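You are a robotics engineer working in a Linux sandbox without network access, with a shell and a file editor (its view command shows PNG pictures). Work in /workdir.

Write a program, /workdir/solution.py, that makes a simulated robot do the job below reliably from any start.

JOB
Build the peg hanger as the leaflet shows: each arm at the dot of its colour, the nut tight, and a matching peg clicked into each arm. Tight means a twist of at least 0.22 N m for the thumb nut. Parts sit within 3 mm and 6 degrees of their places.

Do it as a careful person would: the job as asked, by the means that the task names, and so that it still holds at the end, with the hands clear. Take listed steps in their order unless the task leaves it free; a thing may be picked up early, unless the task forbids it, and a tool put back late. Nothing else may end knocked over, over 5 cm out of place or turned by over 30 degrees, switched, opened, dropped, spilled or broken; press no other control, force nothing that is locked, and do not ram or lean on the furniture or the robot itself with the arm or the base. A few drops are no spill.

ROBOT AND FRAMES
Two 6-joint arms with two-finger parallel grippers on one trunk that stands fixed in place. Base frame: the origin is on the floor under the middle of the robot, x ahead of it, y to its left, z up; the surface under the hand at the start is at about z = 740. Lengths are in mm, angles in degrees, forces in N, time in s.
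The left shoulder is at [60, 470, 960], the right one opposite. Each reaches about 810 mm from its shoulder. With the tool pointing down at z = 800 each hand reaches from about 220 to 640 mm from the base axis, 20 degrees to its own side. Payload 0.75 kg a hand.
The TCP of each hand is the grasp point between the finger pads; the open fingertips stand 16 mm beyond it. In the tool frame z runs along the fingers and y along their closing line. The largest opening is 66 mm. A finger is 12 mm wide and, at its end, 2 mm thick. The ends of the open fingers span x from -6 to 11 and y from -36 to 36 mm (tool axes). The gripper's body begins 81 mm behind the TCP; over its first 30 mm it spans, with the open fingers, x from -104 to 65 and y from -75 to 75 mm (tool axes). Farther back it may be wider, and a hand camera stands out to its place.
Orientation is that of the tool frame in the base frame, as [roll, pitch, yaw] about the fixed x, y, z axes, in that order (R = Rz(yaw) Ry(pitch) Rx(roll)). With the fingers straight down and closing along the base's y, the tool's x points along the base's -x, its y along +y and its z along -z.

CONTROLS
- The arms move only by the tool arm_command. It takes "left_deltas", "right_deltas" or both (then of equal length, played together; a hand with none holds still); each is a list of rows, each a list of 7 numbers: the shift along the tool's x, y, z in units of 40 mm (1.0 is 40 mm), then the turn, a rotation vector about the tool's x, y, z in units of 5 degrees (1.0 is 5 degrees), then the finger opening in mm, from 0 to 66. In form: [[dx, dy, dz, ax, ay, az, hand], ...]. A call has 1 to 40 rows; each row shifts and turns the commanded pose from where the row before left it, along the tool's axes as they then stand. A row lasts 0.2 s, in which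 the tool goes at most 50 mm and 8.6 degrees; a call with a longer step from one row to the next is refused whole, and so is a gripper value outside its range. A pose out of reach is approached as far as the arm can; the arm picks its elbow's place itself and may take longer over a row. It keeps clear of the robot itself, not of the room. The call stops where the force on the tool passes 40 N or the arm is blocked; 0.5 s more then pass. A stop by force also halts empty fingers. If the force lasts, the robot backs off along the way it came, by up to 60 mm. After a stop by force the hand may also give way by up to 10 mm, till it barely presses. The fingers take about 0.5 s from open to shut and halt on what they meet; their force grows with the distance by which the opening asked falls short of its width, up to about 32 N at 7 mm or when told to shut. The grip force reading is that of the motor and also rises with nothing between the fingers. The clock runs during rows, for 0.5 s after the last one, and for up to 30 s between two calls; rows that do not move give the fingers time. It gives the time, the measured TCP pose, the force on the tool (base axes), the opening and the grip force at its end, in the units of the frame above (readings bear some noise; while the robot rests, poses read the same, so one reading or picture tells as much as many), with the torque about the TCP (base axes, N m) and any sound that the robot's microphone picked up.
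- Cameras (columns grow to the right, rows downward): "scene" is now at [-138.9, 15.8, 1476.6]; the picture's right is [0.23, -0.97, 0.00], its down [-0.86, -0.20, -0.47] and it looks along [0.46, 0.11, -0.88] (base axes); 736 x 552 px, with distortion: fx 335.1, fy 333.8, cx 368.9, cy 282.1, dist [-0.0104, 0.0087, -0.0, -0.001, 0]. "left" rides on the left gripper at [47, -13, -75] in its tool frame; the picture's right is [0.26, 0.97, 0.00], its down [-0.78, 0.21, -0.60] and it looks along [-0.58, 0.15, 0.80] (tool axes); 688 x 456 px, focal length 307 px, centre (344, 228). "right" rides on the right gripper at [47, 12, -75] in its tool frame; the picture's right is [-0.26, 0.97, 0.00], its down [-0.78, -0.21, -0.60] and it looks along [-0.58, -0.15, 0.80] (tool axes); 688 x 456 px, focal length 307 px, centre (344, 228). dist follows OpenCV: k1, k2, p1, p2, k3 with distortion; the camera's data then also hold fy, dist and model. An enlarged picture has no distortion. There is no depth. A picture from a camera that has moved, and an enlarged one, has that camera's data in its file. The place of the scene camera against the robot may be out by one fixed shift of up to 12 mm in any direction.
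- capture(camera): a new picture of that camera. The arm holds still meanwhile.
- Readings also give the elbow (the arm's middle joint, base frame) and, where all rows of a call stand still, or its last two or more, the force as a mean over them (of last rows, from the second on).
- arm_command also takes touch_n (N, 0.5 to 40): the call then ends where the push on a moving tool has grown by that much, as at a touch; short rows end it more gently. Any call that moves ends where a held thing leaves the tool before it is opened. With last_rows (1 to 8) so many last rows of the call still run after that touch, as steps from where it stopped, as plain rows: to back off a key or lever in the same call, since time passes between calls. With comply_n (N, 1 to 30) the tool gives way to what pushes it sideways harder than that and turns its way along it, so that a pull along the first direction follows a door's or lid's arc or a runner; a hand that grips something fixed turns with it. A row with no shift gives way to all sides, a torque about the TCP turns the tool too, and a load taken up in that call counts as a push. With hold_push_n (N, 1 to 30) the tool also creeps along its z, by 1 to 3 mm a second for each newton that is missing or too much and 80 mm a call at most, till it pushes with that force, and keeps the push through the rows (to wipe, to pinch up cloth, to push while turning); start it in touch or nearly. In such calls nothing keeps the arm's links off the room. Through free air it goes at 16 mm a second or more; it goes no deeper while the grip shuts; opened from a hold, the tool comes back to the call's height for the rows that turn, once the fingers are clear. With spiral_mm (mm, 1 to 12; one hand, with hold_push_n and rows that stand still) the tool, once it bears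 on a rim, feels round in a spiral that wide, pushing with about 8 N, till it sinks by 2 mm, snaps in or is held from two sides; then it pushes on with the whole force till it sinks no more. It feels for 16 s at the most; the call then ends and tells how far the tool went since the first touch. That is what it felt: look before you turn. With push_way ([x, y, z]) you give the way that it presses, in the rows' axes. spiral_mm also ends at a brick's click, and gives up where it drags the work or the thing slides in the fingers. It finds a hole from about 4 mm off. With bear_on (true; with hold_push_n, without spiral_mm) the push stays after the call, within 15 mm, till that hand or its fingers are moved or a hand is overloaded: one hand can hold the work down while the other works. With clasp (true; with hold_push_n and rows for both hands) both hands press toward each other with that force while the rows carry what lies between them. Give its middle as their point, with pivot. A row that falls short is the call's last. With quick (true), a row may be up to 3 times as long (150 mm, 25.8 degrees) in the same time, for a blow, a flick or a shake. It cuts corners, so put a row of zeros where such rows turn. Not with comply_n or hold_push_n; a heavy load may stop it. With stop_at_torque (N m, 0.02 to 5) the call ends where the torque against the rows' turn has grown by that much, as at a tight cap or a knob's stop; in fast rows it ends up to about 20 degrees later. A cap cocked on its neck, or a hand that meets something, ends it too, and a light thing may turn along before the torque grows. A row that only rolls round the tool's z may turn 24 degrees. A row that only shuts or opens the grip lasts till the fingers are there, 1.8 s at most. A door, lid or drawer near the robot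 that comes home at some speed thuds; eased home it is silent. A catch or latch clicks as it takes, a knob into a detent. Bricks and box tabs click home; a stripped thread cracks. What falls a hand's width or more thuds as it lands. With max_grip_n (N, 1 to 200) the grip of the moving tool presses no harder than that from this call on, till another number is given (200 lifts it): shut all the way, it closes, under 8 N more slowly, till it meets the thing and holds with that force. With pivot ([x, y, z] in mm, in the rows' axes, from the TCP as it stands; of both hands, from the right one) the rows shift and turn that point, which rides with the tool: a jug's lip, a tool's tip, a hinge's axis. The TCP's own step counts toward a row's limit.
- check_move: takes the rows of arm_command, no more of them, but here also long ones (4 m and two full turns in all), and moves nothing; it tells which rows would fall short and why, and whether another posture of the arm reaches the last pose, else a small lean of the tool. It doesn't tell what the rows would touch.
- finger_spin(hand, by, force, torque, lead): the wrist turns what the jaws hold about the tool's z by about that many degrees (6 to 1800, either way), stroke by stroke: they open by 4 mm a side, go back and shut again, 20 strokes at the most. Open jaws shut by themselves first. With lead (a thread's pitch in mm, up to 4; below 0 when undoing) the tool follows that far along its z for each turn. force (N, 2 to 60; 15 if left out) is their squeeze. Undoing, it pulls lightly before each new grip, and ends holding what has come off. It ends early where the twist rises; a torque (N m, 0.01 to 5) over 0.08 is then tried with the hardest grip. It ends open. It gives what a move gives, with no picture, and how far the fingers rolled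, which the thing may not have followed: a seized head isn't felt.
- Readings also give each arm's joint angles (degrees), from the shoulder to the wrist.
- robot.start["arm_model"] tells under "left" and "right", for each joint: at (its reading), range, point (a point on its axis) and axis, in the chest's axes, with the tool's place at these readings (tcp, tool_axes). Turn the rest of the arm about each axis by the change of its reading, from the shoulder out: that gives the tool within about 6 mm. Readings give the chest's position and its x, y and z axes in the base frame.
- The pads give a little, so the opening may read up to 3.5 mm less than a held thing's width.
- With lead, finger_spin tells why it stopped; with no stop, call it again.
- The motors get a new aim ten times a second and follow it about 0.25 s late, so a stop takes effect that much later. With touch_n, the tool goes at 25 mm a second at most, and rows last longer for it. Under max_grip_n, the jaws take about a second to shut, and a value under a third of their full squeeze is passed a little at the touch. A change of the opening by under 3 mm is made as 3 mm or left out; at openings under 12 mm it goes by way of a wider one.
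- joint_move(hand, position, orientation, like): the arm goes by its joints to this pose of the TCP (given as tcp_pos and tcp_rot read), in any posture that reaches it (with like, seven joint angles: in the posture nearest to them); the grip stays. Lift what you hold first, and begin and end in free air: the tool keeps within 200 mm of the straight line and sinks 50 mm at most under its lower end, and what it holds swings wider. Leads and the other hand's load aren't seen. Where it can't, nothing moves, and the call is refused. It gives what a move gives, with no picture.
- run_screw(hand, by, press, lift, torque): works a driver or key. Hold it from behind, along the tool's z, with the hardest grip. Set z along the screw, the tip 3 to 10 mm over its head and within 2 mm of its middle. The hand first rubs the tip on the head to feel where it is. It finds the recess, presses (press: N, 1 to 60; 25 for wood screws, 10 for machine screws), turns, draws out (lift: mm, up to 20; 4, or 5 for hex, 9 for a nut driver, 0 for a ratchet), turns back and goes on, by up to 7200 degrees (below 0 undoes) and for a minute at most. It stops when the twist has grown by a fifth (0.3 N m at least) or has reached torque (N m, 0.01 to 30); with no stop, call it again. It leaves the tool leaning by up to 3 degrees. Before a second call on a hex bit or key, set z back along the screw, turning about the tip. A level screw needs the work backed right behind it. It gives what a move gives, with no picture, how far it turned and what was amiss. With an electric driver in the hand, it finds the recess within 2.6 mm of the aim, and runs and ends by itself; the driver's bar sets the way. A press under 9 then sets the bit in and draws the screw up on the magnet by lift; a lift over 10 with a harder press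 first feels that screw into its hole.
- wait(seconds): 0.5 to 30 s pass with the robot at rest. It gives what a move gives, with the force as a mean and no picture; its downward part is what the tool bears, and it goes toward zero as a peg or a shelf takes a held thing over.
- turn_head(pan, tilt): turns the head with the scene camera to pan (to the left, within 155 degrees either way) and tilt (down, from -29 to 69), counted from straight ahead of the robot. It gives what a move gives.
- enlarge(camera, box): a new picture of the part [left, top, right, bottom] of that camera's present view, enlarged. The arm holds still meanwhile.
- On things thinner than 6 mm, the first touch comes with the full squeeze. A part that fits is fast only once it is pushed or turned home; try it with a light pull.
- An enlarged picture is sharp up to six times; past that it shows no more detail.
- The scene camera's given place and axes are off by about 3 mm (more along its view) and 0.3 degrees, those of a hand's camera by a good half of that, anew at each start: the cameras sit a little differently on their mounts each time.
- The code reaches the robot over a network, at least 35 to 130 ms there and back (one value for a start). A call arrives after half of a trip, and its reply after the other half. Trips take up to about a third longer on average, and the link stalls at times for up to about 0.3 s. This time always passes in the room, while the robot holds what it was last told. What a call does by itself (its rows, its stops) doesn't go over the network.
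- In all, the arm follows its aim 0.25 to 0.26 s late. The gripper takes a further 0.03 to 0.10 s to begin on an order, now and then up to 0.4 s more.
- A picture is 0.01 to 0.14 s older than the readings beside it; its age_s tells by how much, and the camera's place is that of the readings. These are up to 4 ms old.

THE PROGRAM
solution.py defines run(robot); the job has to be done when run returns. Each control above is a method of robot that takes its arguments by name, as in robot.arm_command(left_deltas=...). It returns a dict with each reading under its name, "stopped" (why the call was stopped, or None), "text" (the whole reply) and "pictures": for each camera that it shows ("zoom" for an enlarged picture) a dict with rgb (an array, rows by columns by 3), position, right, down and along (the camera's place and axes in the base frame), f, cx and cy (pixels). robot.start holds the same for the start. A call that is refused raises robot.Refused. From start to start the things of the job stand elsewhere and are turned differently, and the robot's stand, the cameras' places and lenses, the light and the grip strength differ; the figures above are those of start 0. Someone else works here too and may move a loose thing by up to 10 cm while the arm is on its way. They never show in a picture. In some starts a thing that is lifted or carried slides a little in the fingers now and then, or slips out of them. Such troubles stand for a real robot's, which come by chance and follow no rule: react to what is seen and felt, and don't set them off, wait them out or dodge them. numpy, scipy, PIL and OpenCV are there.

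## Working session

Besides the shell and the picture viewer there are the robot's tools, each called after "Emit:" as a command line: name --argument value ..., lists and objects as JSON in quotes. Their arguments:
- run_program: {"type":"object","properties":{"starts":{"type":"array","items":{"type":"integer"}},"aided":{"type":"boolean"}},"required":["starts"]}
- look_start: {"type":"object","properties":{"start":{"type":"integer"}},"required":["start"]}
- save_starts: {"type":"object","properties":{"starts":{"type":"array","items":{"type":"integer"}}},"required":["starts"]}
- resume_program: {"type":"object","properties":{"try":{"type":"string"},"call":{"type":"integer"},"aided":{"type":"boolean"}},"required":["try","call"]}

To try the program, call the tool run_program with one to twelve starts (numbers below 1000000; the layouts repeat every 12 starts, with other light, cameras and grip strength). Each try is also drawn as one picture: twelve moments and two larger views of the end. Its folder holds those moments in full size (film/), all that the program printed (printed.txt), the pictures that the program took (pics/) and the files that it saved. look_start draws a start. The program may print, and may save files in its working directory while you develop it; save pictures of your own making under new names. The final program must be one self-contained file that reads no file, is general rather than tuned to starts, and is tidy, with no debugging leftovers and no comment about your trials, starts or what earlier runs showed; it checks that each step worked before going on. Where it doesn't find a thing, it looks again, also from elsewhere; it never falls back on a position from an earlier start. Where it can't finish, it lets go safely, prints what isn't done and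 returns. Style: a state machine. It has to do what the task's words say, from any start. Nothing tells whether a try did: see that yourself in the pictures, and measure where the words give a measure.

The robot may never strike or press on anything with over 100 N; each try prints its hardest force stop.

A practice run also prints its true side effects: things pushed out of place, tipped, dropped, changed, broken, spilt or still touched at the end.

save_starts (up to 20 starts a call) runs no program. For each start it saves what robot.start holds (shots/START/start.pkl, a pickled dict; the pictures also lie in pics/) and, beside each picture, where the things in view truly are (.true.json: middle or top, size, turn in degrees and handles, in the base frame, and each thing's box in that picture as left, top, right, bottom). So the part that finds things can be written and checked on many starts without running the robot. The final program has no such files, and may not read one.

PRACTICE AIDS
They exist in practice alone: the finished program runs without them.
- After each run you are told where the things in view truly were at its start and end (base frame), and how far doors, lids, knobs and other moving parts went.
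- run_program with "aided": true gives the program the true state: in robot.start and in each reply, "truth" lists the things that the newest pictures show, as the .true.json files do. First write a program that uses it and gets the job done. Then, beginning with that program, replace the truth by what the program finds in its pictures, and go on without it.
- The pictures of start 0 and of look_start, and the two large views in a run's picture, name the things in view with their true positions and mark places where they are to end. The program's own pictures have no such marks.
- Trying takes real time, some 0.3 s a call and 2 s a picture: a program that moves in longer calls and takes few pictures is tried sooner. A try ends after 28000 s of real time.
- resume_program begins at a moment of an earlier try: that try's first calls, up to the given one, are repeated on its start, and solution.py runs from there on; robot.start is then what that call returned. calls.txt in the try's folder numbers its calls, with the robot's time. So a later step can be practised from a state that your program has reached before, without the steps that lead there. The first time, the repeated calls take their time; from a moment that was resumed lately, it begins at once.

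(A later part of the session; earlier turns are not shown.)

View /workdir/m1.png

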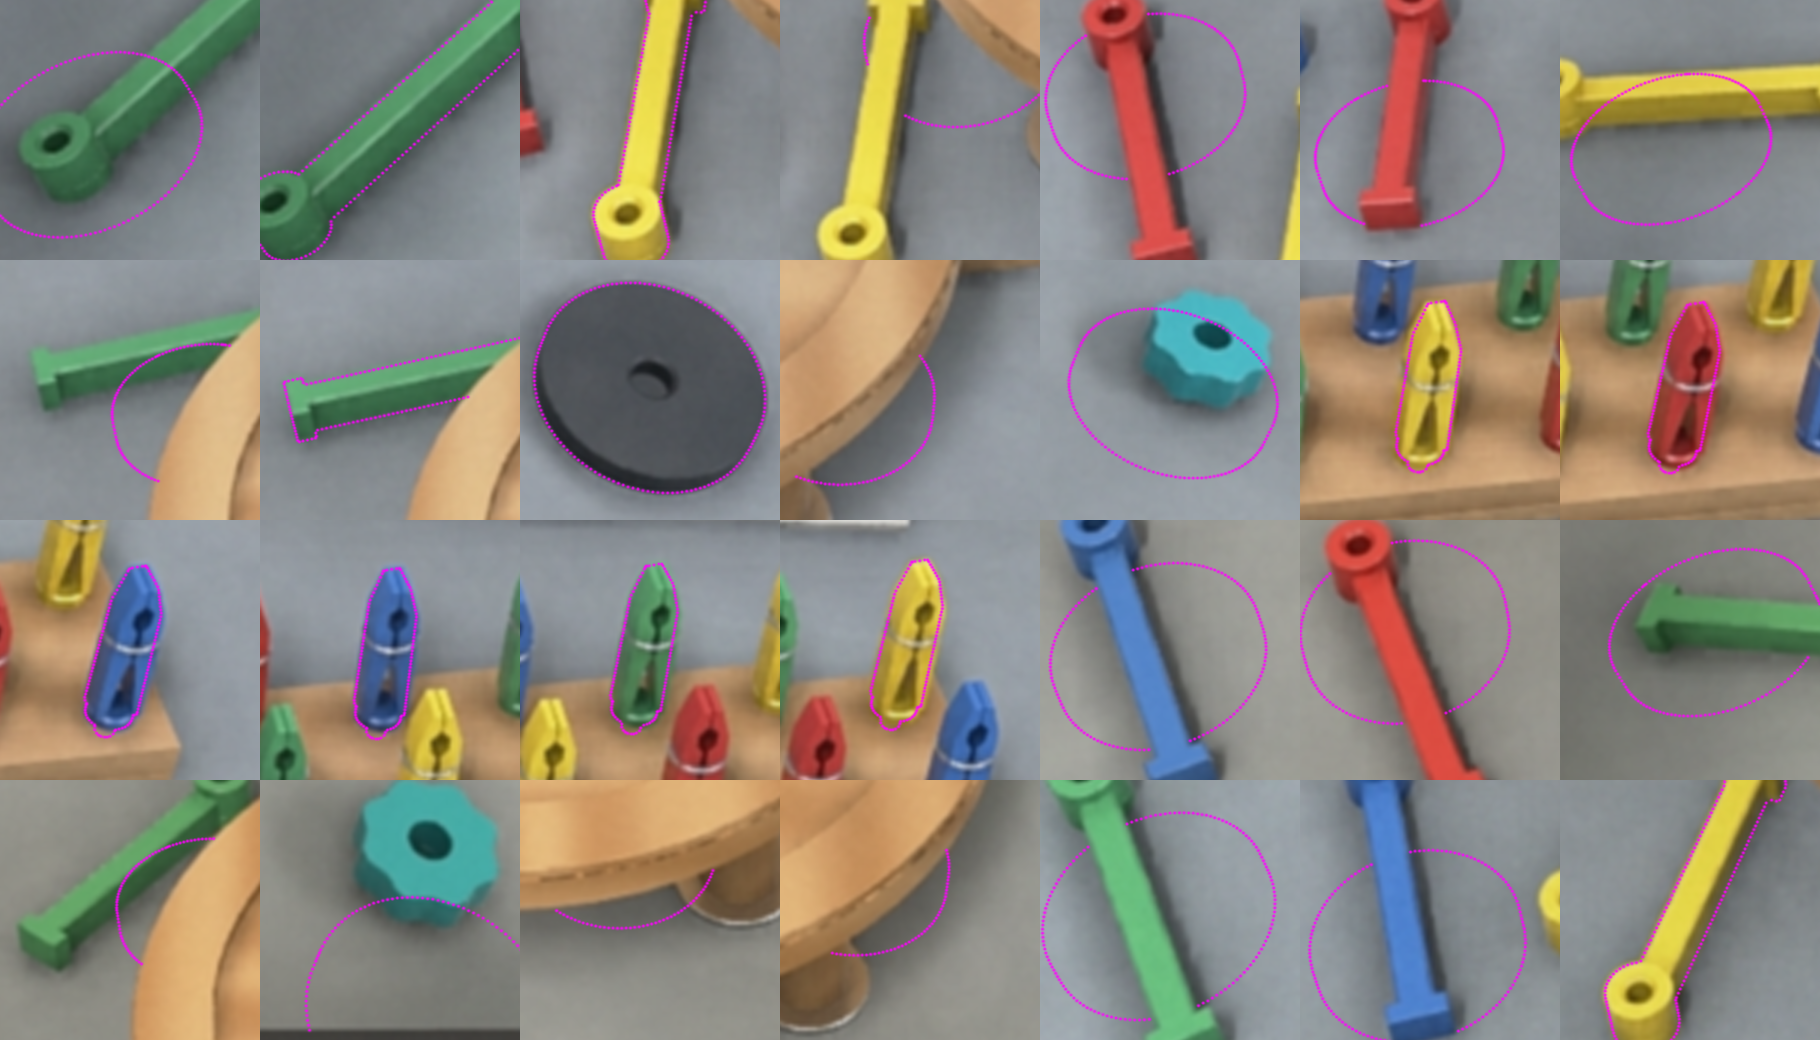

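```bash
cd /workdir; ls; ls src dev; wc -l src/*; cat src/00*.py src/10_vision.py
```

```text
__pycache__
dev
m1.png
m2.png
m3.png
m_scene.png
pics
runs
shots
solution.py
src
src_v1
start0
dev:
_res.py
a1.py
a2.py
a3.py
ba0.py
base0.py
cal_arm.py
cal_arm2.py
cal_arm3.py
cal_hub.py
cal_hub2.py
cal_peg.py
col0.py
common.py
crop.py
e1.py
e2.py
e3.py
e4.py
e5.py
e6.py
e7.py
fr0.py
fr1.py
fr2.py
fr3.py
fr4.py
fr5.py
fr6.py
g1.py
kin1.py
kin1b.py
kin2.py
kin3.py
kin4.py
mk.sh
mkres.py
mont.py
rec.py
replay.py
show.py
sx0.pkl
t1.py
trace.py
v12.py
v13.py
v14.py
v15.py
v16.py
v17.py
v18.py
v19.py
v20.py
v21.py
x0.py
x1.py

src:
00_head.py
10_vision.py
15_gripper.py
20_parts.py
25_room.py
30_links.py
35_finding.py
40_hand.py
45_eyes.py
50_planning.py
60_world.py
70_job.py
  124 src/00_head.py
  327 src/10_vision.py
   56 src/15_gripper.py
  144 src/20_parts.py
   33 src/25_room.py
   81 src/30_links.py
  130 src/35_finding.py
  245 src/40_hand.py
   79 src/45_eyes.py
  169 src/50_planning.py
   89 src/60_world.py
  193 src/70_job.py
 1670 total
"""Build the peg hanger with two soft arms, guided by model-based vision."""
import copy
import itertools

import cv2
import numpy as np
from scipy.optimize import least_squares
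from scipy.spatial import ConvexHull
from scipy.spatial.transform import Rotation


# ---------------------------------------------------------------- rigid motions (mm, degrees)

def sin(angle):
    return np.sin(np.radians(angle))


def cos(angle):
    return np.cos(np.radians(angle))


def wrap(angle):
    return (angle + 180) % 360 - 180


def bearing(v):
    return np.degrees(np.arctan2(v[1], v[0]))


def norm(v):
    return float(np.linalg.norm(v))


def unit(v):
    return np.asarray(v, float) / np.maximum(np.linalg.norm(v, axis=-1, keepdims=True), 1e-9)


def angle_between(a, b):
    return np.degrees(np.arccos(np.clip(unit(a) @ unit(b), -1, 1)))


def rot(vector):
    return cv2.Rodrigues(np.radians(np.asarray(vector, float)))[0]


def unrot(matrix):
    return np.degrees(Rotation.from_matrix(matrix).as_rotvec())


def rot_x(angle):
    return rot([angle, 0, 0])


def rot_y(angle):
    return rot([0, angle, 0])


def rot_z(angle):
    return rot([0, 0, angle])


def pose(rotation=None, position=(0, 0, 0)):
    frame = np.eye(4)
    if rotation is not None:
        frame[:3, :3] = rotation
    frame[:3, 3] = position
    return frame


def inverse(frame):
    return pose(frame[:3, :3].T, -frame[:3, :3].T @ frame[:3, 3])


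def apply(frame, points):
    return np.asarray(points, float) @ frame[:3, :3].T + frame[:3, 3]


def apply_all(frames, points):
    return points @ np.swapaxes(frames[:, :3, :3], 1, 2) + frames[:, None, :3, 3]


def shifted(frame, shift):
    return pose(frame[:3, :3], frame[:3, 3] + shift)


def raised(frame, height):
    return shifted(frame, (0, 0, height))


def twist(frame):
    """Shift and rotation vector of a small motion."""
    return np.r_[frame[:3, 3], unrot(frame[:3, :3])]


def untwist(vector):
    return pose(rot(vector[3:]), vector[:3])


def heading(frame):
    return bearing(frame[:3, 0])


def lean_of(frame):
    return angle_between(frame[:3, 2], UP)


def upright(yaw, position):
    return pose(rot_z(yaw), position)


def turn_onto(a, b):
    """The smallest rotation that takes direction a to direction b."""
    return rot(unit(np.cross(a, b)) * angle_between(a, b))


def about(frame, sigmas):
    """The covariance of a part's pose whose six errors are independent in a frame given in the part's axes."""
    axes = frame[:3, :3]
    carry = np.block([[axes, np.radians(np.cross(frame[:3, 3], axes.T).T)], [np.zeros((3, 3)), axes]])
    return carry @ np.diag(np.square(sigmas)) @ carry.T


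UP = np.array([0.0, 0.0, 1.0])


# ---------------------------------------------------------------- pictures

def ramp(value, low, high):
    return np.clip((value - low) / (high - low), 0, 1)


def colour_map(rgb, colour):
    """How surely each pixel has the named colour, from 0 to 1."""
    hsv = cv2.cvtColor(rgb, cv2.COLOR_RGB2HSV)
    hue, saturation, value = hsv[..., 0], hsv[..., 1], hsv[..., 2]
    if colour == "dark":
        return ramp(value / np.percentile(value[::4, ::4], 65), 0.7, 0.56) * ramp(saturation, 0.4, 0.3)
    low, high, least = HUES[colour]
    off_centre = np.abs(wrap(hue - (low + high) / 2)) - (high - low) / 2
    if colour == "yellow":
        saturation = saturation * np.minimum(hue, 60) / 60
    return ramp(off_centre, 3, -3) * ramp(saturation, least - 0.05, least + 0.05) * ramp(saturation * value, 10, 18)


HUES = {"red": (-18, 15, 0.33), "yellow": (39, 72, 0.345), "green": (82, 162, 0.26),
        "teal": (166, 198, 0.33), "blue": (202, 242, 0.32)}


class View:
    """A picture with its pinhole camera; `frame` is the camera's pose in the base frame."""

    def __init__(self, picture):
        self.rgb = cv2.GaussianBlur(picture["rgb"].astype(np.float32), (0, 0), 0.7)
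        self.height, self.width = self.rgb.shape[:2]
        self.focal = np.array([picture["f"], picture.get("fy", picture["f"])], float)
        self.centre = np.array([picture["cx"], picture["cy"]], float) - 0.5
        axes = np.column_stack([picture["right"], picture["down"], picture["along"]])
        self.frame = pose(Rotation.from_matrix(axes).as_matrix(), picture["position"])
        self.maps = {}

    def map(self, colour):
        if colour not in self.maps:
            self.maps[colour] = colour_map(self.rgb, colour).astype(np.float32)
        return self.maps[colour]

    def pixels(self, points):
        local = apply(inverse(self.frame), points)
        return self.centre + self.focal * local[..., :2] / np.maximum(local[..., 2:], 1)

    def rays(self, pixels):
        flat = (np.asarray(pixels, float) - self.centre) / self.focal
        return np.concatenate([flat, np.ones_like(flat[..., :1])], -1) @ self.frame[:3, :3].T

    def on_plane(self, pixels, height):
        rays = self.rays(pixels)
        return self.eye + rays * (height - self.eye[2]) / np.minimum(rays[..., 2:], -1e-3)

    def inside(self, pixels, border=3):
        return np.all((pixels > border) & (pixels < np.array([self.width, self.height]) - 1 - border), -1)

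    def scale(self, point):
        """Pixels per millimetre at a point."""
        return self.focal[0] / max((point - self.eye) @ self.frame[:3, 2], 20)

    @property
    def eye(self):
        return self.frame[:3, 3]


def sample(image, pixels):
    pixels = pixels.astype(np.float32)
    return cv2.remap(image, pixels[..., 0], pixels[..., 1], cv2.INTER_LINEAR, borderMode=cv2.BORDER_REPLICATE)


# ---------------------------------------------------------------- shapes

class Solid:
    """A convex body, with points along its edges."""

    def __init__(self, corners, spacing=1.5):
        self.corners = np.asarray(corners, float)
        hull = ConvexHull(self.corners)
        self.planes = np.unique(hull.equations.round(5), axis=0)
        self.triangles = self.corners[hull.simplices]
        rows = []
        for face, (triangle, others) in enumerate(zip(hull.simplices, hull.neighbors)):
            for skipped, other in enumerate(others):
                first, second = hull.equations[face, :3], hull.equations[other, :3]
                if other > face and first @ second < 0.9999:
                    a, b = self.corners[np.delete(triangle, skipped)]
                    count = max(1, round(norm(b - a) / spacing))
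                    rows += [[a + (b - a) * (i + 0.5) / count, unit(b - a), first, second] for i in range(count)]
        self.edges = np.array(rows)

    def entry(self, eye, points):
        """Where each ray from the eye through a point enters the body (1 = at the point, inf = never)."""
        slopes = (points - eye) @ self.planes[:, :3].T
        slopes = np.where(np.abs(slopes) < 1e-9, 1e-9, slopes)
        crossings = -(self.planes[:, :3] @ eye + self.planes[:, 3]) / slopes
        enter = np.where(slopes < 0, crossings, -np.inf).max(1)
        leave = np.where(slopes > 0, crossings, np.inf).min(1)
        return np.where((enter < leave) & (leave > 0), enter, np.inf)

    def distance(self, points):
        """A lower bound of each point's distance from the body; negative inside."""
        return (points @ self.planes[:, :3].T + self.planes[:, 3]).max(-1)


def circle(radius, height, centre=(0, 0), count=24):
    angles = np.arange(count) * 360 / count
    return np.column_stack([centre[0] + radius * cos(angles), centre[1] + radius * sin(angles), np.full(count, height)])


def lathe(profile, centre=(0, 0), count=24):
    """A round body through the given (radius, height) pairs."""
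    return Solid(np.vstack([circle(radius, height, centre, count) for radius, height in profile]))


def box(xs, ys, zs, bevel=0.0):
    """A box whose top and bottom edges are bevelled."""
    corners = np.array(list(itertools.product(xs, ys, zs)), float)
    inward = np.sign(corners.mean(0) - corners) * bevel
    return Solid(np.vstack([corners + inward * keep for keep in ([0, 0, 1], [1, 1, 0])]))


def skin(solids, spacing):
    """Points spread over the surface of some bodies."""
    points = []
    for triangle in np.vstack([solid.triangles for solid in solids]):
        count = int(np.linalg.norm(triangle - np.roll(triangle, 1, 0), axis=1).max() / spacing) + 1
        first, second = np.triu_indices(count + 1)
        points.append(np.column_stack([first, second - first, count - second]) @ triangle / count)
    points = np.vstack([solid.corners for solid in solids] + points)
    return points[np.unique(np.round(points / spacing), axis=0, return_index=True)[1]]


class Mark:
    """A closed level outline on a shape: a patch of a colour, or (colour None) any step in brightness."""

    def __init__(self, points, colour):
        self.points, self.colour = points, colour
        self.tangents = unit(np.roll(points, -1, 0) - np.roll(points, 1, 0))
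        self.outward = np.cross(self.tangents, UP)


class Shape:
    """Convex bodies of one colour (None: their outline is not looked for) and the marks on them."""

    def __init__(self, solids, colour=None, marks=()):
        self.solids, self.colour, self.marks = solids, colour, list(marks)
        self.corners = np.vstack([solid.corners for solid in solids])
        self.middle = (self.corners.min(0) + self.corners.max(0)) / 2
        self.radius = np.linalg.norm(self.corners - self.middle, axis=1).max()

    def hides(self, eye, points, depth=1.0):
        hidden = np.zeros(len(points), bool)
        near = np.linalg.norm(np.cross(unit(points - eye), self.middle - eye), axis=1) < self.radius
        if near.any():
            hidden[near] = np.any([solid.entry(eye, points[near]) < depth for solid in self.solids], 0)
        return hidden

    def distance(self, points):
        return np.min([solid.distance(points) for solid in self.solids], 0)

    def outlines(self, eye):
        """The visible outlines, each as points, tangents, outward directions and the colour inside."""
        found = []
        if self.colour:
            edges = np.vstack([solid.edges for solid in self.solids])
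            sight = edges[:, 0] - eye
            edges = edges[(edges[:, 2] * sight).sum(1) * (edges[:, 3] * sight).sum(1) < 0]
            outward = unit(np.cross(edges[:, 1], edges[:, 0] - eye))
            outward *= np.sign((outward * (edges[:, 2] + edges[:, 3])).sum(1))[:, None]
            free = ~(self.hides(eye, edges[:, 0] + 0.15 * outward, 1e9) | self.hides(eye, edges[:, 0] + 0.7 * outward, 1e9))
            found.append((edges[free, 0], edges[free, 1], outward[free], self.colour))
        for mark in self.marks:
            if eye[2] > mark.points[0, 2]:
                free = ~self.hides(eye, mark.points + 0.4 * mark.outward + 0.15 * UP)
                found.append((mark.points[free], mark.tangents[free], mark.outward[free], mark.colour))
        return found


def covered(view, points, blockers):
    """Which base-frame points lie behind one of the (shape, pose) pairs."""
    hidden = np.zeros(len(points), bool)
    for shape, frame in blockers:
        into = inverse(frame)
        hidden |= shape.hides(apply(into, view.eye), apply(into, points))
    return hidden


# ---------------------------------------------------------------- fitting a shape to a picture

def find_edges(view, pixels, normals, colour, reach):
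    """Search along each normal for the edge; returns its offset in pixels and whether there was one."""
    half = 4
    steps = np.arange(-reach - half, reach + half + 1)
    track = pixels[:, None] + normals[:, None] * steps[None, :, None]
    rgb = sample(view.rgb, track)
    middle = np.arange(half, len(steps) - half)
    if colour in HUES:
        value = sample(view.map(colour), track)
        strength = sum(value[:, middle - k] - value[:, middle + k] for k in (1, 2, 3)) / 3
    else:
        grey = np.log(rgb.sum(-1) + 40)
        brighter = sum(grey[:, middle + k] - grey[:, middle - k] for k in (1, 2))
        strength = np.minimum(1.3 * brighter if colour == "dark" else 2.5 * np.abs(brighter), 1.5)
    best = np.argmax(strength * (1 - 0.4 * np.abs(steps[middle]) / reach), 1)
    rows = np.arange(len(pixels))
    found = strength[rows, best] > (0.55 if colour else 0.3)
    at = middle[best]
    for _ in range(2):
        window = rgb[rows[:, None], at[:, None] + np.arange(-3, 4)]
        contrast = window[:, 0] - window[:, -1]
        share = ((window - window[:, -1:]) * contrast[:, None]).sum(-1) / np.maximum((contrast ** 2).sum(-1), 1)[:, None]
        offset = steps[at] - 3.5 + np.clip(share, -0.2, 1.2).sum(1)
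        at = np.clip(np.round(offset - steps[0]).astype(int), 3, len(steps) - 4)
    return offset, found & view.inside(pixels + normals * offset[:, None])


def visible_outlines(view, shape, frame, blockers):
    """The outlines that the picture should show: points, their pixels, pixel normals and lengths, and the colour."""
    for points, tangents, outward, colour in shape.outlines(apply(inverse(frame), view.eye)):
        placed = apply(frame, points)
        pixels = view.pixels(placed)
        keep = view.inside(pixels, 5) & ((placed - view.eye) @ view.frame[:3, 2] > 10)
        keep &= ~covered(view, placed, blockers)
        if keep.any():
            points, pixels = points[keep], pixels[keep]
            along = view.pixels(apply(frame, points + 0.1 * tangents[keep])) - pixels
            normals = unit(np.column_stack([along[:, 1], -along[:, 0]]))
            outer = view.pixels(apply(frame, points + 0.1 * outward[keep])) - pixels
            normals *= np.sign((normals * outer).sum(1))[:, None]
            yield points, pixels, normals, np.linalg.norm(along, axis=1), colour


class Matches:
    """The points of a shape's outlines for which a picture shows an edge within `reach` millimetres."""

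    def __init__(self, view, blockers, shape, frame, reach):
        self.view, self.scale = view, view.scale(apply(frame, shape.middle))
        self.noise, self.reach = 0.35 + 0.05 * self.scale, int(np.clip(reach * self.scale, 3, 45))
        rows, self.expected = [np.zeros((0, 8))], 0.0
        for points, pixels, normals, lengths, colour in visible_outlines(view, shape, frame, blockers):
            offsets, found = find_edges(view, pixels, normals, colour, self.reach)
            rows.append(np.column_stack([points, pixels + normals * offsets[:, None], normals, lengths / self.scale])[found])
            self.expected += lengths.sum() / self.scale
        self.points, self.targets, self.normals, lengths = np.split(np.vstack(rows), [3, 5, 7], axis=1)
        self.lengths = lengths[:, 0]

    def misses(self, frame):
        return ((self.view.pixels(apply(frame, self.points)) - self.targets) * self.normals).sum(1)

    def equations(self, frame, narrowing):
        """The normal equations for a step of the pose; far edges count less as `narrowing` goes from 0 to 1."""
        miss, width = self.misses(frame), max(self.reach / 2 / 4 ** narrowing, self.noise)
        slopes = np.column_stack([(self.misses(frame @ untwist(step)) - miss) * 100 for step in np.eye(6) * 0.01])
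        independent = min(len(miss), 30) * self.lengths / self.lengths.sum()
        weights = independent / self.noise ** 2 / (1 + (miss / (1.5 * width)) ** 2) ** 2
        return slopes.T @ (slopes * weights[:, None]), slopes.T @ (weights * miss)

    def agreeing(self, frame):
        return self.lengths[np.abs(self.misses(frame)) < 2 * self.noise + 0.1 * self.scale]


class Fit:
    """A fitted pose, the share of the expected outline that agrees with it, and its covariance."""

    def __init__(self, frame, share=0.0, count=0, covariance=None):
        self.frame, self.share, self.count, self.covariance = frame, share, count, covariance

    def good(self, share=0.6, count=25):
        return self.share >= share and self.count >= count


def fit_shape(sights, shape, start, spread, reaches=(3.0, 1.5, 0.8, 0.5)):
    """Refine a pose until the shape's outlines lie on the edges in some (view, blockers) pairs.

    `spread` is the uncertainty of the starting pose, as six sigmas or a covariance in the shape's axes;
    `reaches` are the search distances of the rounds in millimetres.
    """
    spread = np.asarray(spread, float)
    stiffness = np.linalg.inv(spread) if spread.ndim == 2 else np.diag(spread ** -2.0)
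    frame = start
    for reach in reaches:
        matches = [Matches(view, blockers, shape, frame, reach) for view, blockers in sights]
        useful = [match for match in matches if len(match.points) >= 8]
        if not useful:
            return Fit(start)
        for narrowing in np.linspace(0, 1, 5):
            squares, pulls = zip(*(match.equations(frame, narrowing) for match in useful))
            information = sum(squares) + stiffness
            frame = frame @ untwist(-np.linalg.solve(information, sum(pulls) + stiffness @ twist(inverse(start) @ frame)))
    agreeing = np.concatenate([match.agreeing(frame) for match in useful])
    return Fit(frame, agreeing.sum() / sum(match.expected for match in matches), len(agreeing), np.linalg.inv(information))


def paint(view, items, corner=(0, 0), size=None, zoom=1.0, colour=None):
    """A mask of the (shape, pose) pairs in a window of the picture; with a colour, of their marks of that colour."""
    mask = np.zeros((view.height, view.width) if size is None else (size[1], size[0]), np.float32)
    for shape, frame in items:
        patches = [mark.points for mark in shape.marks if mark.colour == colour] if colour else []
        for points in patches or [solid.corners for solid in shape.solids]:
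            points = apply(frame, points)
            if ((points - view.eye) @ view.frame[:3, 2]).max() > 3:
                pixels = np.clip((view.pixels(points) - corner) * zoom, -3e4, 3e4)
                cv2.fillConvexPoly(mask, cv2.convexHull((pixels * 16).round().astype(np.int32)), 1, shift=4)
    return mask


def slide_search(view, shape, frame, reach, blockers=()):
    """Slide a shape across the picture by up to `reach` millimetres to where its colours are; gives pose and score."""
    middle = apply(frame, shape.middle)
    scale = view.scale(middle)
    zoom = min(1.0, 1.6 / scale)
    pixels = np.clip(view.pixels(apply(frame, shape.corners)), -100, np.array([view.width, view.height]) + 100)
    radius = int(reach * scale * zoom) + 1
    corner, size = pixels.min(0) - 4 / zoom, (np.ptp(pixels, axis=0) * zoom).astype(int) + 9
    wide_corner, wide_size = corner - radius / zoom, size + 2 * radius
    warp = np.column_stack([np.eye(2) * zoom, -wide_corner * zoom])
    seen = 1 - paint(view, blockers, wide_corner, wide_size, zoom)
    score, area = 0, 1.0
    for colour in [shape.colour] if shape.colour else {mark.colour for mark in shape.marks}:
        mask = paint(view, [(shape, frame)], corner, size, zoom, colour)
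        evidence = cv2.warpAffine(view.map(colour) - 0.35, warp, tuple(wide_size.tolist())) * seen
        score = score + cv2.matchTemplate(evidence, 1.5 * mask - 0.5 * cv2.dilate(mask, np.ones((7, 7))), cv2.TM_CCORR)
        area += mask.sum()
    steps = np.arange(-radius, radius + 1)
    _, best, _, place = cv2.minMaxLoc(score / area - 0.03 * (steps[:, None] ** 2 + steps ** 2) / radius ** 2)
    ray = view.rays(view.pixels(middle) + (np.array(place) - radius) / zoom)
    return shifted(frame, view.eye + unit(ray) * norm(middle - view.eye) - middle), best
```

```bash
cd /workdir; cat src/20_parts.py src/30*.py src/35_finding.py
```

```text
# ---------------------------------------------------------------- the parts, each in its own frame

TABLE, RACK_TOP = 740.0, 760.0
COLOURS = ("green", "red", "blue", "yellow")

# The hub's origin is the middle of its top face; slot k points 45 k degrees from its x.
HUB_TOP = 833.0
DOT_CIRCLE, DOT_RADIUS = 16.8, 4.65
STUD_TOP = 28.0
SLOT = np.array([24.45, 0.0, -14.0])
STAND_RADIUS, STAND_FLOOR, STAND_RIM = 127.0, -18.0, -14.0


def hub_shape(colours):
    core = Solid(apply(upright(22.5, (0, 0, 0)), np.vstack([circle(25.9, z, count=8) for z in (SLOT[2], -0.3)])))
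    stud = lathe([(5.0, 0), (5.0, STUD_TOP)], count=12)
    dots = [Mark(circle(DOT_RADIUS, 0, DOT_CIRCLE * np.array([cos(45 * k), sin(45 * k)]), 16), colour)
            for k, colour in enumerate(colours)]
    return Shape([core, stud], None, dots)


def stand_shape():
    """The stand with the hub's blocks, in the hub's frame."""
    half = np.array([(31.2, 5.55), (43.3, 5.55), (43.3, 17.9), (31.2, 12.9)])
    outline = np.vstack([half, (half * [1, -1]) @ rot_z(45)[:2, :2].T])
    block = np.vstack([np.column_stack([outline, np.full(len(outline), z)]) for z in (STAND_FLOOR, -0.5)])
    sector = np.array([(radius * cos(a), radius * sin(a), z) for radius in (103.5, STAND_RADIUS)
                       for a in (0, 7.5, 15, 22.5) for z in (-33, STAND_RIM)])
    return Shape([lathe([(STAND_RADIUS - 1, -33), (STAND_RADIUS - 1, STAND_FLOOR)], count=32)]
                 + [Solid(block @ rot_z(45 * k).T, 99) for k in range(8)]
                 + [Solid(sector @ rot_z(22.5 * k).T, 99) for k in range(16)])


def grips_about(point, across, tilts, width, cost, play=12.0):
    """Grips at a point that close along the y of the axes `across` and lean about it, with the camera either way."""
    return [Grip(point, across @ tool_axes(flip, tilt), width, cost + (0.8 if tilt < 0 else 0), play)
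            for tilt in tilts for flip in (0, 180)]


class Thing:
    """A shape at a pose."""

    def __init__(self, shape, frame):
        self.shape, self.frame = shape, frame

    @property
    def middle(self):
        return apply(self.frame, self.shape.middle)

    @property
    def corners(self):
        return apply(self.frame, self.shape.corners)

    @property
    def item(self):
        return self.shape, self.frame

    def loosely(self, frame, sigmas):
        """The covariance of a pose with these errors along and about the base axes, at the thing's middle."""
        return about(pose(frame[:3, :3].T, self.shape.middle), sigmas)


class Part(Thing):
    """A loose part. `rests` are the ways it can lie, the first being the right way up; `tip` goes in first."""

    shapes, marks, airs = {}, [], [np.eye(3)]

    def __init__(self, colour, frame=None):
        key = (type(self), colour)
        if key not in self.shapes:
            self.shapes[key] = Shape(self.solids, colour, self.marks)
        super().__init__(self.shapes[key], frame)
        self.colour, self.name = colour, f"{colour} {type(self).__name__.lower()}"

    def corners_low(self, frame):
        return apply(frame, self.shape.corners)[:, 2].min()

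    def laid(self, rest, yaw, place, height):
        """The pose in which it lies on a level surface with its middle over a place."""
        axes = rot_z(yaw) @ rest
        middle = axes @ self.shape.middle
        return pose(axes, (place[0] - middle[0], place[1] - middle[1], height - (self.shape.corners @ axes[2]).min()))


class Arm(Part):
    """Origin: the bottom of the head's back; x runs to the socket."""

    SOCKET = np.array([91.55, 0.0, 18.6])
    HEIGHT = 14.0
    solids = [box((0, 6.3), (-8.5, 8.5), (0, HEIGHT), 0.9), box((1, 86), (-4.96, 4.96), (0, HEIGHT), 0.9),
              lathe([(8.75, 0), (9.45, 0.7), (9.45, 17.9), (8.75, 18.6)], SOCKET[:2])]
    rests = [np.eye(3), rot_x(90), rot_x(-90), rot_y(-2.9) @ rot_x(180)]
    points = skin(solids, 5)
    tip = np.array([4.0, 0.0, 0.0])
    grips = ([grip for x, cost in ((53, 0), (38, 0.5), (66, 1.2), (22, 2))
              for grip in grips_about((x, 0, 7.2), np.eye(3), range(-30, 71, 10), 10.0, cost)]
             + [Grip((3.25, 0, 12.6), tool_axes(0, tilt), 17.0, 1.5, 9) for tilt in (*range(24, 50, 4), *range(50, 66, 2))]
             + [Grip((91.55, 0, 11), tool_axes(azimuth, tilt), 18.9, 4) for azimuth in range(0, 360, 15)
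                for tilt in (15, 35, 48, 58) if abs(sin(azimuth)) < 0.8])


class Peg(Part):
    """Origin: under the collar; x runs across the jaws."""

    PIN = 9.0
    solids = [Solid([(sx * (half - bx), sy * (5.3 - by), z - (bz if z == 60 else 0))
                     for half, z in ((7.08, 3.1), (6.26, 47.5), (2.87, 60)) for sx in (1, -1) for sy in (1, -1)
                     for bx, by, bz in ((0.4, 0, 0.4), (0, 0.4, 0.4), (0.4, 0.4, 0))]),
              lathe([(7.6, 0), (7.6, 2.8), (6.8, 3.6)], count=20),
              lathe([(2.3, -PIN), (3.2, 1 - PIN), (3.2, 0.5)], count=12)]
    rests = [np.eye(3), rot_y(-2.5) @ rot_z(-90) @ rot_x(-90), rot_y(91.5)]
    points = skin(solids, 5)
    tip = np.array([0.0, 0.0, -PIN])
    grips = [Grip((0, 0, z), tool_axes(azimuth + flip, tilt), width, cost)
             for azimuth, z, width, cost in ((0, 51, 10.6, 0.2), (0, 34, 10.6, 0), (0, 22, 10.6, 0.2),
                                             (90, 44, 12.6, 0.2), (90, 22, 13.5, 0.2))
             for flip in (0, 180) for tilt in (10, 20, 30, 38, 46, 54, 62, 69, 76, 83, 90)]


class Disc(Part):
    """Origin: the middle of its underside."""

    HEIGHT = 9.0
    solids = [lathe([(29.1, 0), (29.5, 0.4), (29.5, HEIGHT - 0.4), (29.1, HEIGHT)], count=48)]
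    rests = [np.eye(3)]
    points = skin(solids, 6)
    tip = np.zeros(3)
    grips = [Grip((0, 0, 3.2 + 5 * sin(tilt)), tool_axes(azimuth, tilt), 59.0, tilt / 40)
             for azimuth in range(0, 360, 15) for tilt in range(0, 56, 8)]


class Nut(Part):
    """Origin: the middle of its underside; a lobe lies on its x."""

    HEIGHT = 16.0
    solids = ([lathe([(15.5, 0), (15.5, HEIGHT)], count=16)]
              + [lathe([(5, 0), (5, 16.0)], (12.3 * cos(a), 12.3 * sin(a)), 12) for a in range(0, 360, 45)])
    rests = [np.eye(3)]
    points = skin(solids, 6)
    tip = np.zeros(3)
    grips = [Grip((0, 0, 9), tool_axes(azimuth, tilt), 34.6, tilt / 40)
             for azimuth in range(0, 360, 45) for tilt in range(0, 56, 8)]


# ---------------------------------------------------------------- the robot's geometry

def turns(axis, angles):
    """Rotations about the y (1) or z (2) axis, one for each angle."""
    a, b = (2, 0) if axis == 1 else (0, 1)
    matrices = np.zeros(np.shape(angles) + (3, 3))
    matrices[..., axis, axis] = 1
    matrices[..., a, a] = matrices[..., b, b] = cos(angles)
    matrices[..., b, a], matrices[..., a, b] = sin(angles), -sin(angles)
    return matrices


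class Links:
    """The kinematics of one arm. Joints: waist, shoulder, elbow, forearm roll, wrist bend, wrist roll."""

    UPPER_ARM = np.array([59.5, 0, 300])
    FOREARM, HAND = 300.0, 199.7
    STRAIGHT = bearing(UPPER_ARM[[2, 0]])
    LOWEST = np.array([-150, -60, STRAIGHT + 18, -160, 12, -160])
    HIGHEST = np.array([150, 66, 150, 160, 116, 160])

    def __init__(self, side):
        self.sign = -1 if side == "left" else 1
        self.shoulder = np.array([60.0, -470.0 * self.sign, 960.0])

    def chain(self, angles):
        """The frames of the upper arm, the forearm, the wrist and the tool."""
        angles = np.asarray(angles, float)
        frames = np.zeros(angles.shape[:-1] + (4, 4, 4))
        frames[..., 3, 3] = 1
        upper = turns(2, self.sign * angles[..., 0]) @ turns(1, angles[..., 1])
        fore = upper @ turns(1, angles[..., 2])
        wrist = fore @ turns(2, self.sign * angles[..., 3]) @ turns(1, angles[..., 4])
        tool = wrist @ turns(2, self.sign * angles[..., 5])
        place = self.shoulder
        for link, (axes, step) in enumerate([(upper, 0), (fore, upper @ self.UPPER_ARM),
                                             (wrist, fore[..., 2] * self.FOREARM), (tool, tool[..., 2] * self.HAND)]):
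            place = place + step
            frames[..., link, :3, :3], frames[..., link, :3, 3] = axes, place
        return frames

    def forward(self, angles):
        return self.chain(angles)[..., 3, :, :]

    def jacobian(self, angles):
        """The TCP's shift (mm) and turn (degrees) for one degree of each joint."""
        upper, fore, wrist, tool = self.chain(angles)
        axes = np.array([self.sign * UP, upper[:3, 1], upper[:3, 1], self.sign * fore[:3, 2], wrist[:3, 1],
                         self.sign * tool[:3, 2]])
        pivots = np.array([upper, upper, fore, wrist, wrist, wrist])[:, :3, 3]
        return np.vstack([np.radians(np.cross(axes, tool[:3, 3] - pivots)).T, axes.T])

    def solve(self, frames):
        """The joint angles for tool poses, with the elbow up and a positive wrist bend; nan out of reach."""
        frames = np.asarray(frames)
        x, y, z = np.moveaxis(frames[..., :3, 3] - self.HAND * frames[..., :3, 2] - self.shoulder, -1, 0)
        upper = norm(self.UPPER_ARM)
        closing = (x * x + y * y + z * z - upper ** 2 - self.FOREARM ** 2) / (2 * upper * self.FOREARM)
        bend = np.degrees(np.arccos(np.where(np.abs(closing) < 1, closing, np.nan)))
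        waist = bearing((x, y))
        shoulder = (bearing((z, np.hypot(x, y))) - self.STRAIGHT
                    - bearing((upper + self.FOREARM * cos(bend), self.FOREARM * sin(bend))))
        fore = turns(2, waist) @ turns(1, shoulder + bend + self.STRAIGHT)
        hand = np.moveaxis(np.swapaxes(fore, -1, -2) @ frames[..., :3, :3], (-2, -1), (0, 1))
        return np.stack([self.sign * waist, shoulder, bend + self.STRAIGHT, self.sign * bearing(hand[:, 2]),
                         np.degrees(np.arccos(np.clip(hand[2, 2], -1, 1))),
                         self.sign * bearing((-hand[2, 0], hand[2, 1]))], -1)

    def room(self, angles):
        """The degrees left to the nearest joint limit; negative beyond one or out of reach."""
        return np.nan_to_num(np.minimum(angles - self.LOWEST, self.HIGHEST - angles).min(-1), nan=-90)

    def lag(self, angles, direction):
        """How far the motors' aim has to lead the joints, against gravity and friction, to move them that way."""
        upper, fore, wrist, _ = self.chain(angles)[:, :2, 3]
        load = (norm(fore - upper) * np.sign(angles[1] + self.STRAIGHT) + norm(wrist - upper)) / 1000
        middle = np.array([0, 0.07 - 2.4 * load, -0.1, 0, -0.2, 0])
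        width = np.array([0.15, 0.48 + 0.9 * load, 0.45, 0.15, 0.22, 0.15])
        return middle + width * direction


# ---------------------------------------------------------------- finding things in the scene camera's pictures

def plan_view(view, height, xs, ys, step):
    """The picture as seen from straight above at some height, and the point of each of its cells."""
    x, y = np.meshgrid(np.arange(*xs, step), np.arange(*ys, step), indexing="ij")
    points = np.stack([x, y, np.full_like(x, height)], -1)
    return cv2.cvtColor(sample(view.rgb, view.pixels(points)), cv2.COLOR_RGB2HSV), points


def find_stand(view):
    """The middle of the wooden ring that holds the hub."""
    hsv, points = plan_view(view, HUB_TOP + STAND_RIM, (200, 900), (-500, 500), 4.0)
    wood = (np.abs(hsv[..., 0] - 36) < 18) & (hsv[..., 1] > 0.22)
    radius = np.hypot(*np.mgrid[-38:39, -38:39]) * 4
    pattern = 1.0 * (np.abs(radius - 91) < 31) - (np.abs(radius - 142) < 8) - 2 * (radius < 38)
    score = cv2.filter2D(wood.astype(np.float32), -1, pattern)
    return points[np.unravel_index(score.argmax(), score.shape)]


def find_hub(view):
    """The hub's pose from its ring of dots, and the colour of each slot; None if the dots do not show."""
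    colours, dots = [], []
    for colour in COLOURS:
        _, _, stats, centres = cv2.connectedComponentsWithStats((view.map(colour) > 0.5).astype(np.uint8))
        for stat, dot in zip(stats[1:], view.on_plane(centres[1:], HUB_TOP)):
            if 35 < stat[cv2.CC_STAT_AREA] / view.scale(dot) ** 2 / -unit(dot - view.eye)[2] < 100:
                colours.append(colour)
                dots.append(dot)
    if len(dots) < 6:
        return None

    def gaps(frame):
        return np.linalg.norm(apply(frame, circle(DOT_CIRCLE, 0, count=8))[:, None] - dots, axis=2)

    frames = [upright((bearing(a - b) + 22.5) % 45 - 22.5, (a + b) / 2) for a, b in itertools.combinations(dots, 2)]
    frame = min(frames, key=lambda frame: np.minimum(gaps(frame).min(1), 4).sum())
    seen = [colours[row.argmin()] if row.min() < 4 else None for row in gaps(frame)]
    seen = [colour or seen[k - 4] for k, colour in enumerate(seen)]
    return (frame, seen) if all(seen.count(colour) == 2 for colour in COLOURS) else None


def find_leaflet(view, hub, blockers):
    """The leaflet as a wall that leans back from the near edge of the bright sheet behind the stand."""
    hsv, points = plan_view(view, TABLE, (hub[0, 3] + 60, hub[0, 3] + 400), (-520, 520), 4.0)
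    hidden = covered(view, points.reshape(-1, 3), blockers).reshape(points.shape[:2])
    sheet = (hsv[..., 2] > 1.2 * np.percentile(hsv[..., 2], 35)) & (hsv[..., 1] < 0.2) & ~hidden
    sheet = cv2.morphologyEx(sheet.astype(np.uint8), cv2.MORPH_OPEN, np.ones((2, 4))) > 0
    columns = np.flatnonzero(sheet.any(0))
    if len(columns) < 20:
        return None
    edge = points[sheet[:, columns].argmax(0), columns]

    def foot_at(yaw):
        depths = edge @ rot_z(yaw)[:, 0]
        depth = np.percentile(depths, 8)
        return (np.abs(depths - depth) < 4).sum(), yaw, depth

    _, yaw, depth = max(map(foot_at, range(-30, 31)))
    across = np.percentile(edge @ rot_z(yaw)[:, 1], [1, 99])
    steps = [box((18 * k, 220), across, (0, 40 * k + 40)) for k in range(8)]
    return Shape(steps), upright(yaw, rot_z(yaw) @ (depth - 3, 0, TABLE))


def blobs(view, colour, known):
    """The pixels of each patch of a colour that lies outside a mask of known things, nearest first."""
    mask = ((view.map(colour) > 0.5) & (known == 0)).astype(np.uint8)
    mask = cv2.morphologyEx(mask, cv2.MORPH_OPEN, np.ones((2, 2)))
    count, labels, stats, centres = cv2.connectedComponentsWithStats(cv2.dilate(mask, np.ones((7, 5))))
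    for label in range(1, count):
        if stats[label, cv2.CC_STAT_AREA] > 60:
            pixels = np.argwhere((labels == label) & (mask > 0))[:, ::-1].astype(float)
            if 110 < len(pixels) / view.scale(view.on_plane(centres[label], TABLE)) ** 2 < 5000:
                yield pixels


def guesses(view, part, pixels, ground):
    """The poses in which a part could make a patch, the usual ones first."""
    floor = ground(view.on_plane(pixels.mean(0), HUB_TOP + STAND_FLOOR))
    spots = view.on_plane(pixels, floor + 8)
    middle = spots.mean(0)
    yaw = bearing(np.linalg.svd(spots[:, :2] - middle[:2], full_matrices=False)[2][0])
    if isinstance(part, Peg):
        yield [raised(upright(turn, view.on_plane(pixels.mean(0), RACK_TOP + 30)), -30) for turn in (0, 90)]
        yield [part.laid(rest, yaw + turn, middle, floor) for rest in part.rests[1:] for turn in (0, 180)]
    elif isinstance(part, Arm):
        for rests in (part.rests[:1], part.rests[1:]):
            yield [part.laid(rest, yaw + turn, middle, floor) for rest in rests for turn in (0, 180)]
    else:
        yield [part.laid(part.rests[0], turn, middle, floor) for turn in (0, 15, 30)[:3 if isinstance(part, Nut) else 1]]


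def level_with(view, part, frame, like):
    """The part moved along the line of sight to the height that it has in another pose."""
    middle = apply(frame, part.shape.middle)
    return shifted(frame, view.on_plane(view.pixels(middle), apply(like, part.shape.middle)[2]) - middle)


def explain(view, candidates, pixels, ground, blockers):
    """The one of the candidate parts that makes a patch, with its pose set, or None."""
    best, best_score = None, 0.5
    rounds = [guesses(view, part, pixels, ground) for part in candidates]
    for frames in itertools.zip_longest(*rounds, fillvalue=[]):
        for part, guess in [(part, guess) for part, some in zip(candidates, frames) for guess in some]:
            start = level_with(view, part, slide_search(view, part.shape, guess, 28, blockers)[0], guess)
            slack = 0.3 if part.corners_low(guess) < RACK_TOP else 4
            fit = fit_shape([(view, blockers)], part.shape, start, part.loosely(start, (9, 9, slack, slack, slack, 12)),
                            (4, 2, 1.5))
            mask = cv2.dilate(paint(view, [(part.shape, fit.frame)]), np.ones((3, 3)))
            score = fit.share * sample(mask, pixels[None]).mean() * min(1, fit.count / 30)
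            if score > best_score:
                best, best_score = type(part)(part.colour, fit.frame), score
        if best_score > 0.8:
            break
    return best


def find_parts(view, ground, blockers, known):
    """The parts in a picture that are not among the known ones."""
    mask = cv2.dilate(paint(view, known), np.ones((5, 5)))
    patches = [(colour, pixels) for colour in COLOURS + ("teal", "dark") for pixels in blobs(view, colour, mask)]
    found = []
    for colour, pixels in sorted(patches, key=lambda patch: -patch[1][:, 1].max()):
        spot = view.on_plane(pixels.mean(0), TABLE)
        if 200 < spot[0] < 920 and abs(spot[1]) < 640 and view.inside(pixels).all():
            kinds = {"teal": [Nut], "dark": [Disc]}.get(colour, [Arm, Peg])
            part = explain(view, [kind(colour) for kind in kinds], pixels, ground, blockers + [p.item for p in found])
            found += [part] if part else []
    return found
```

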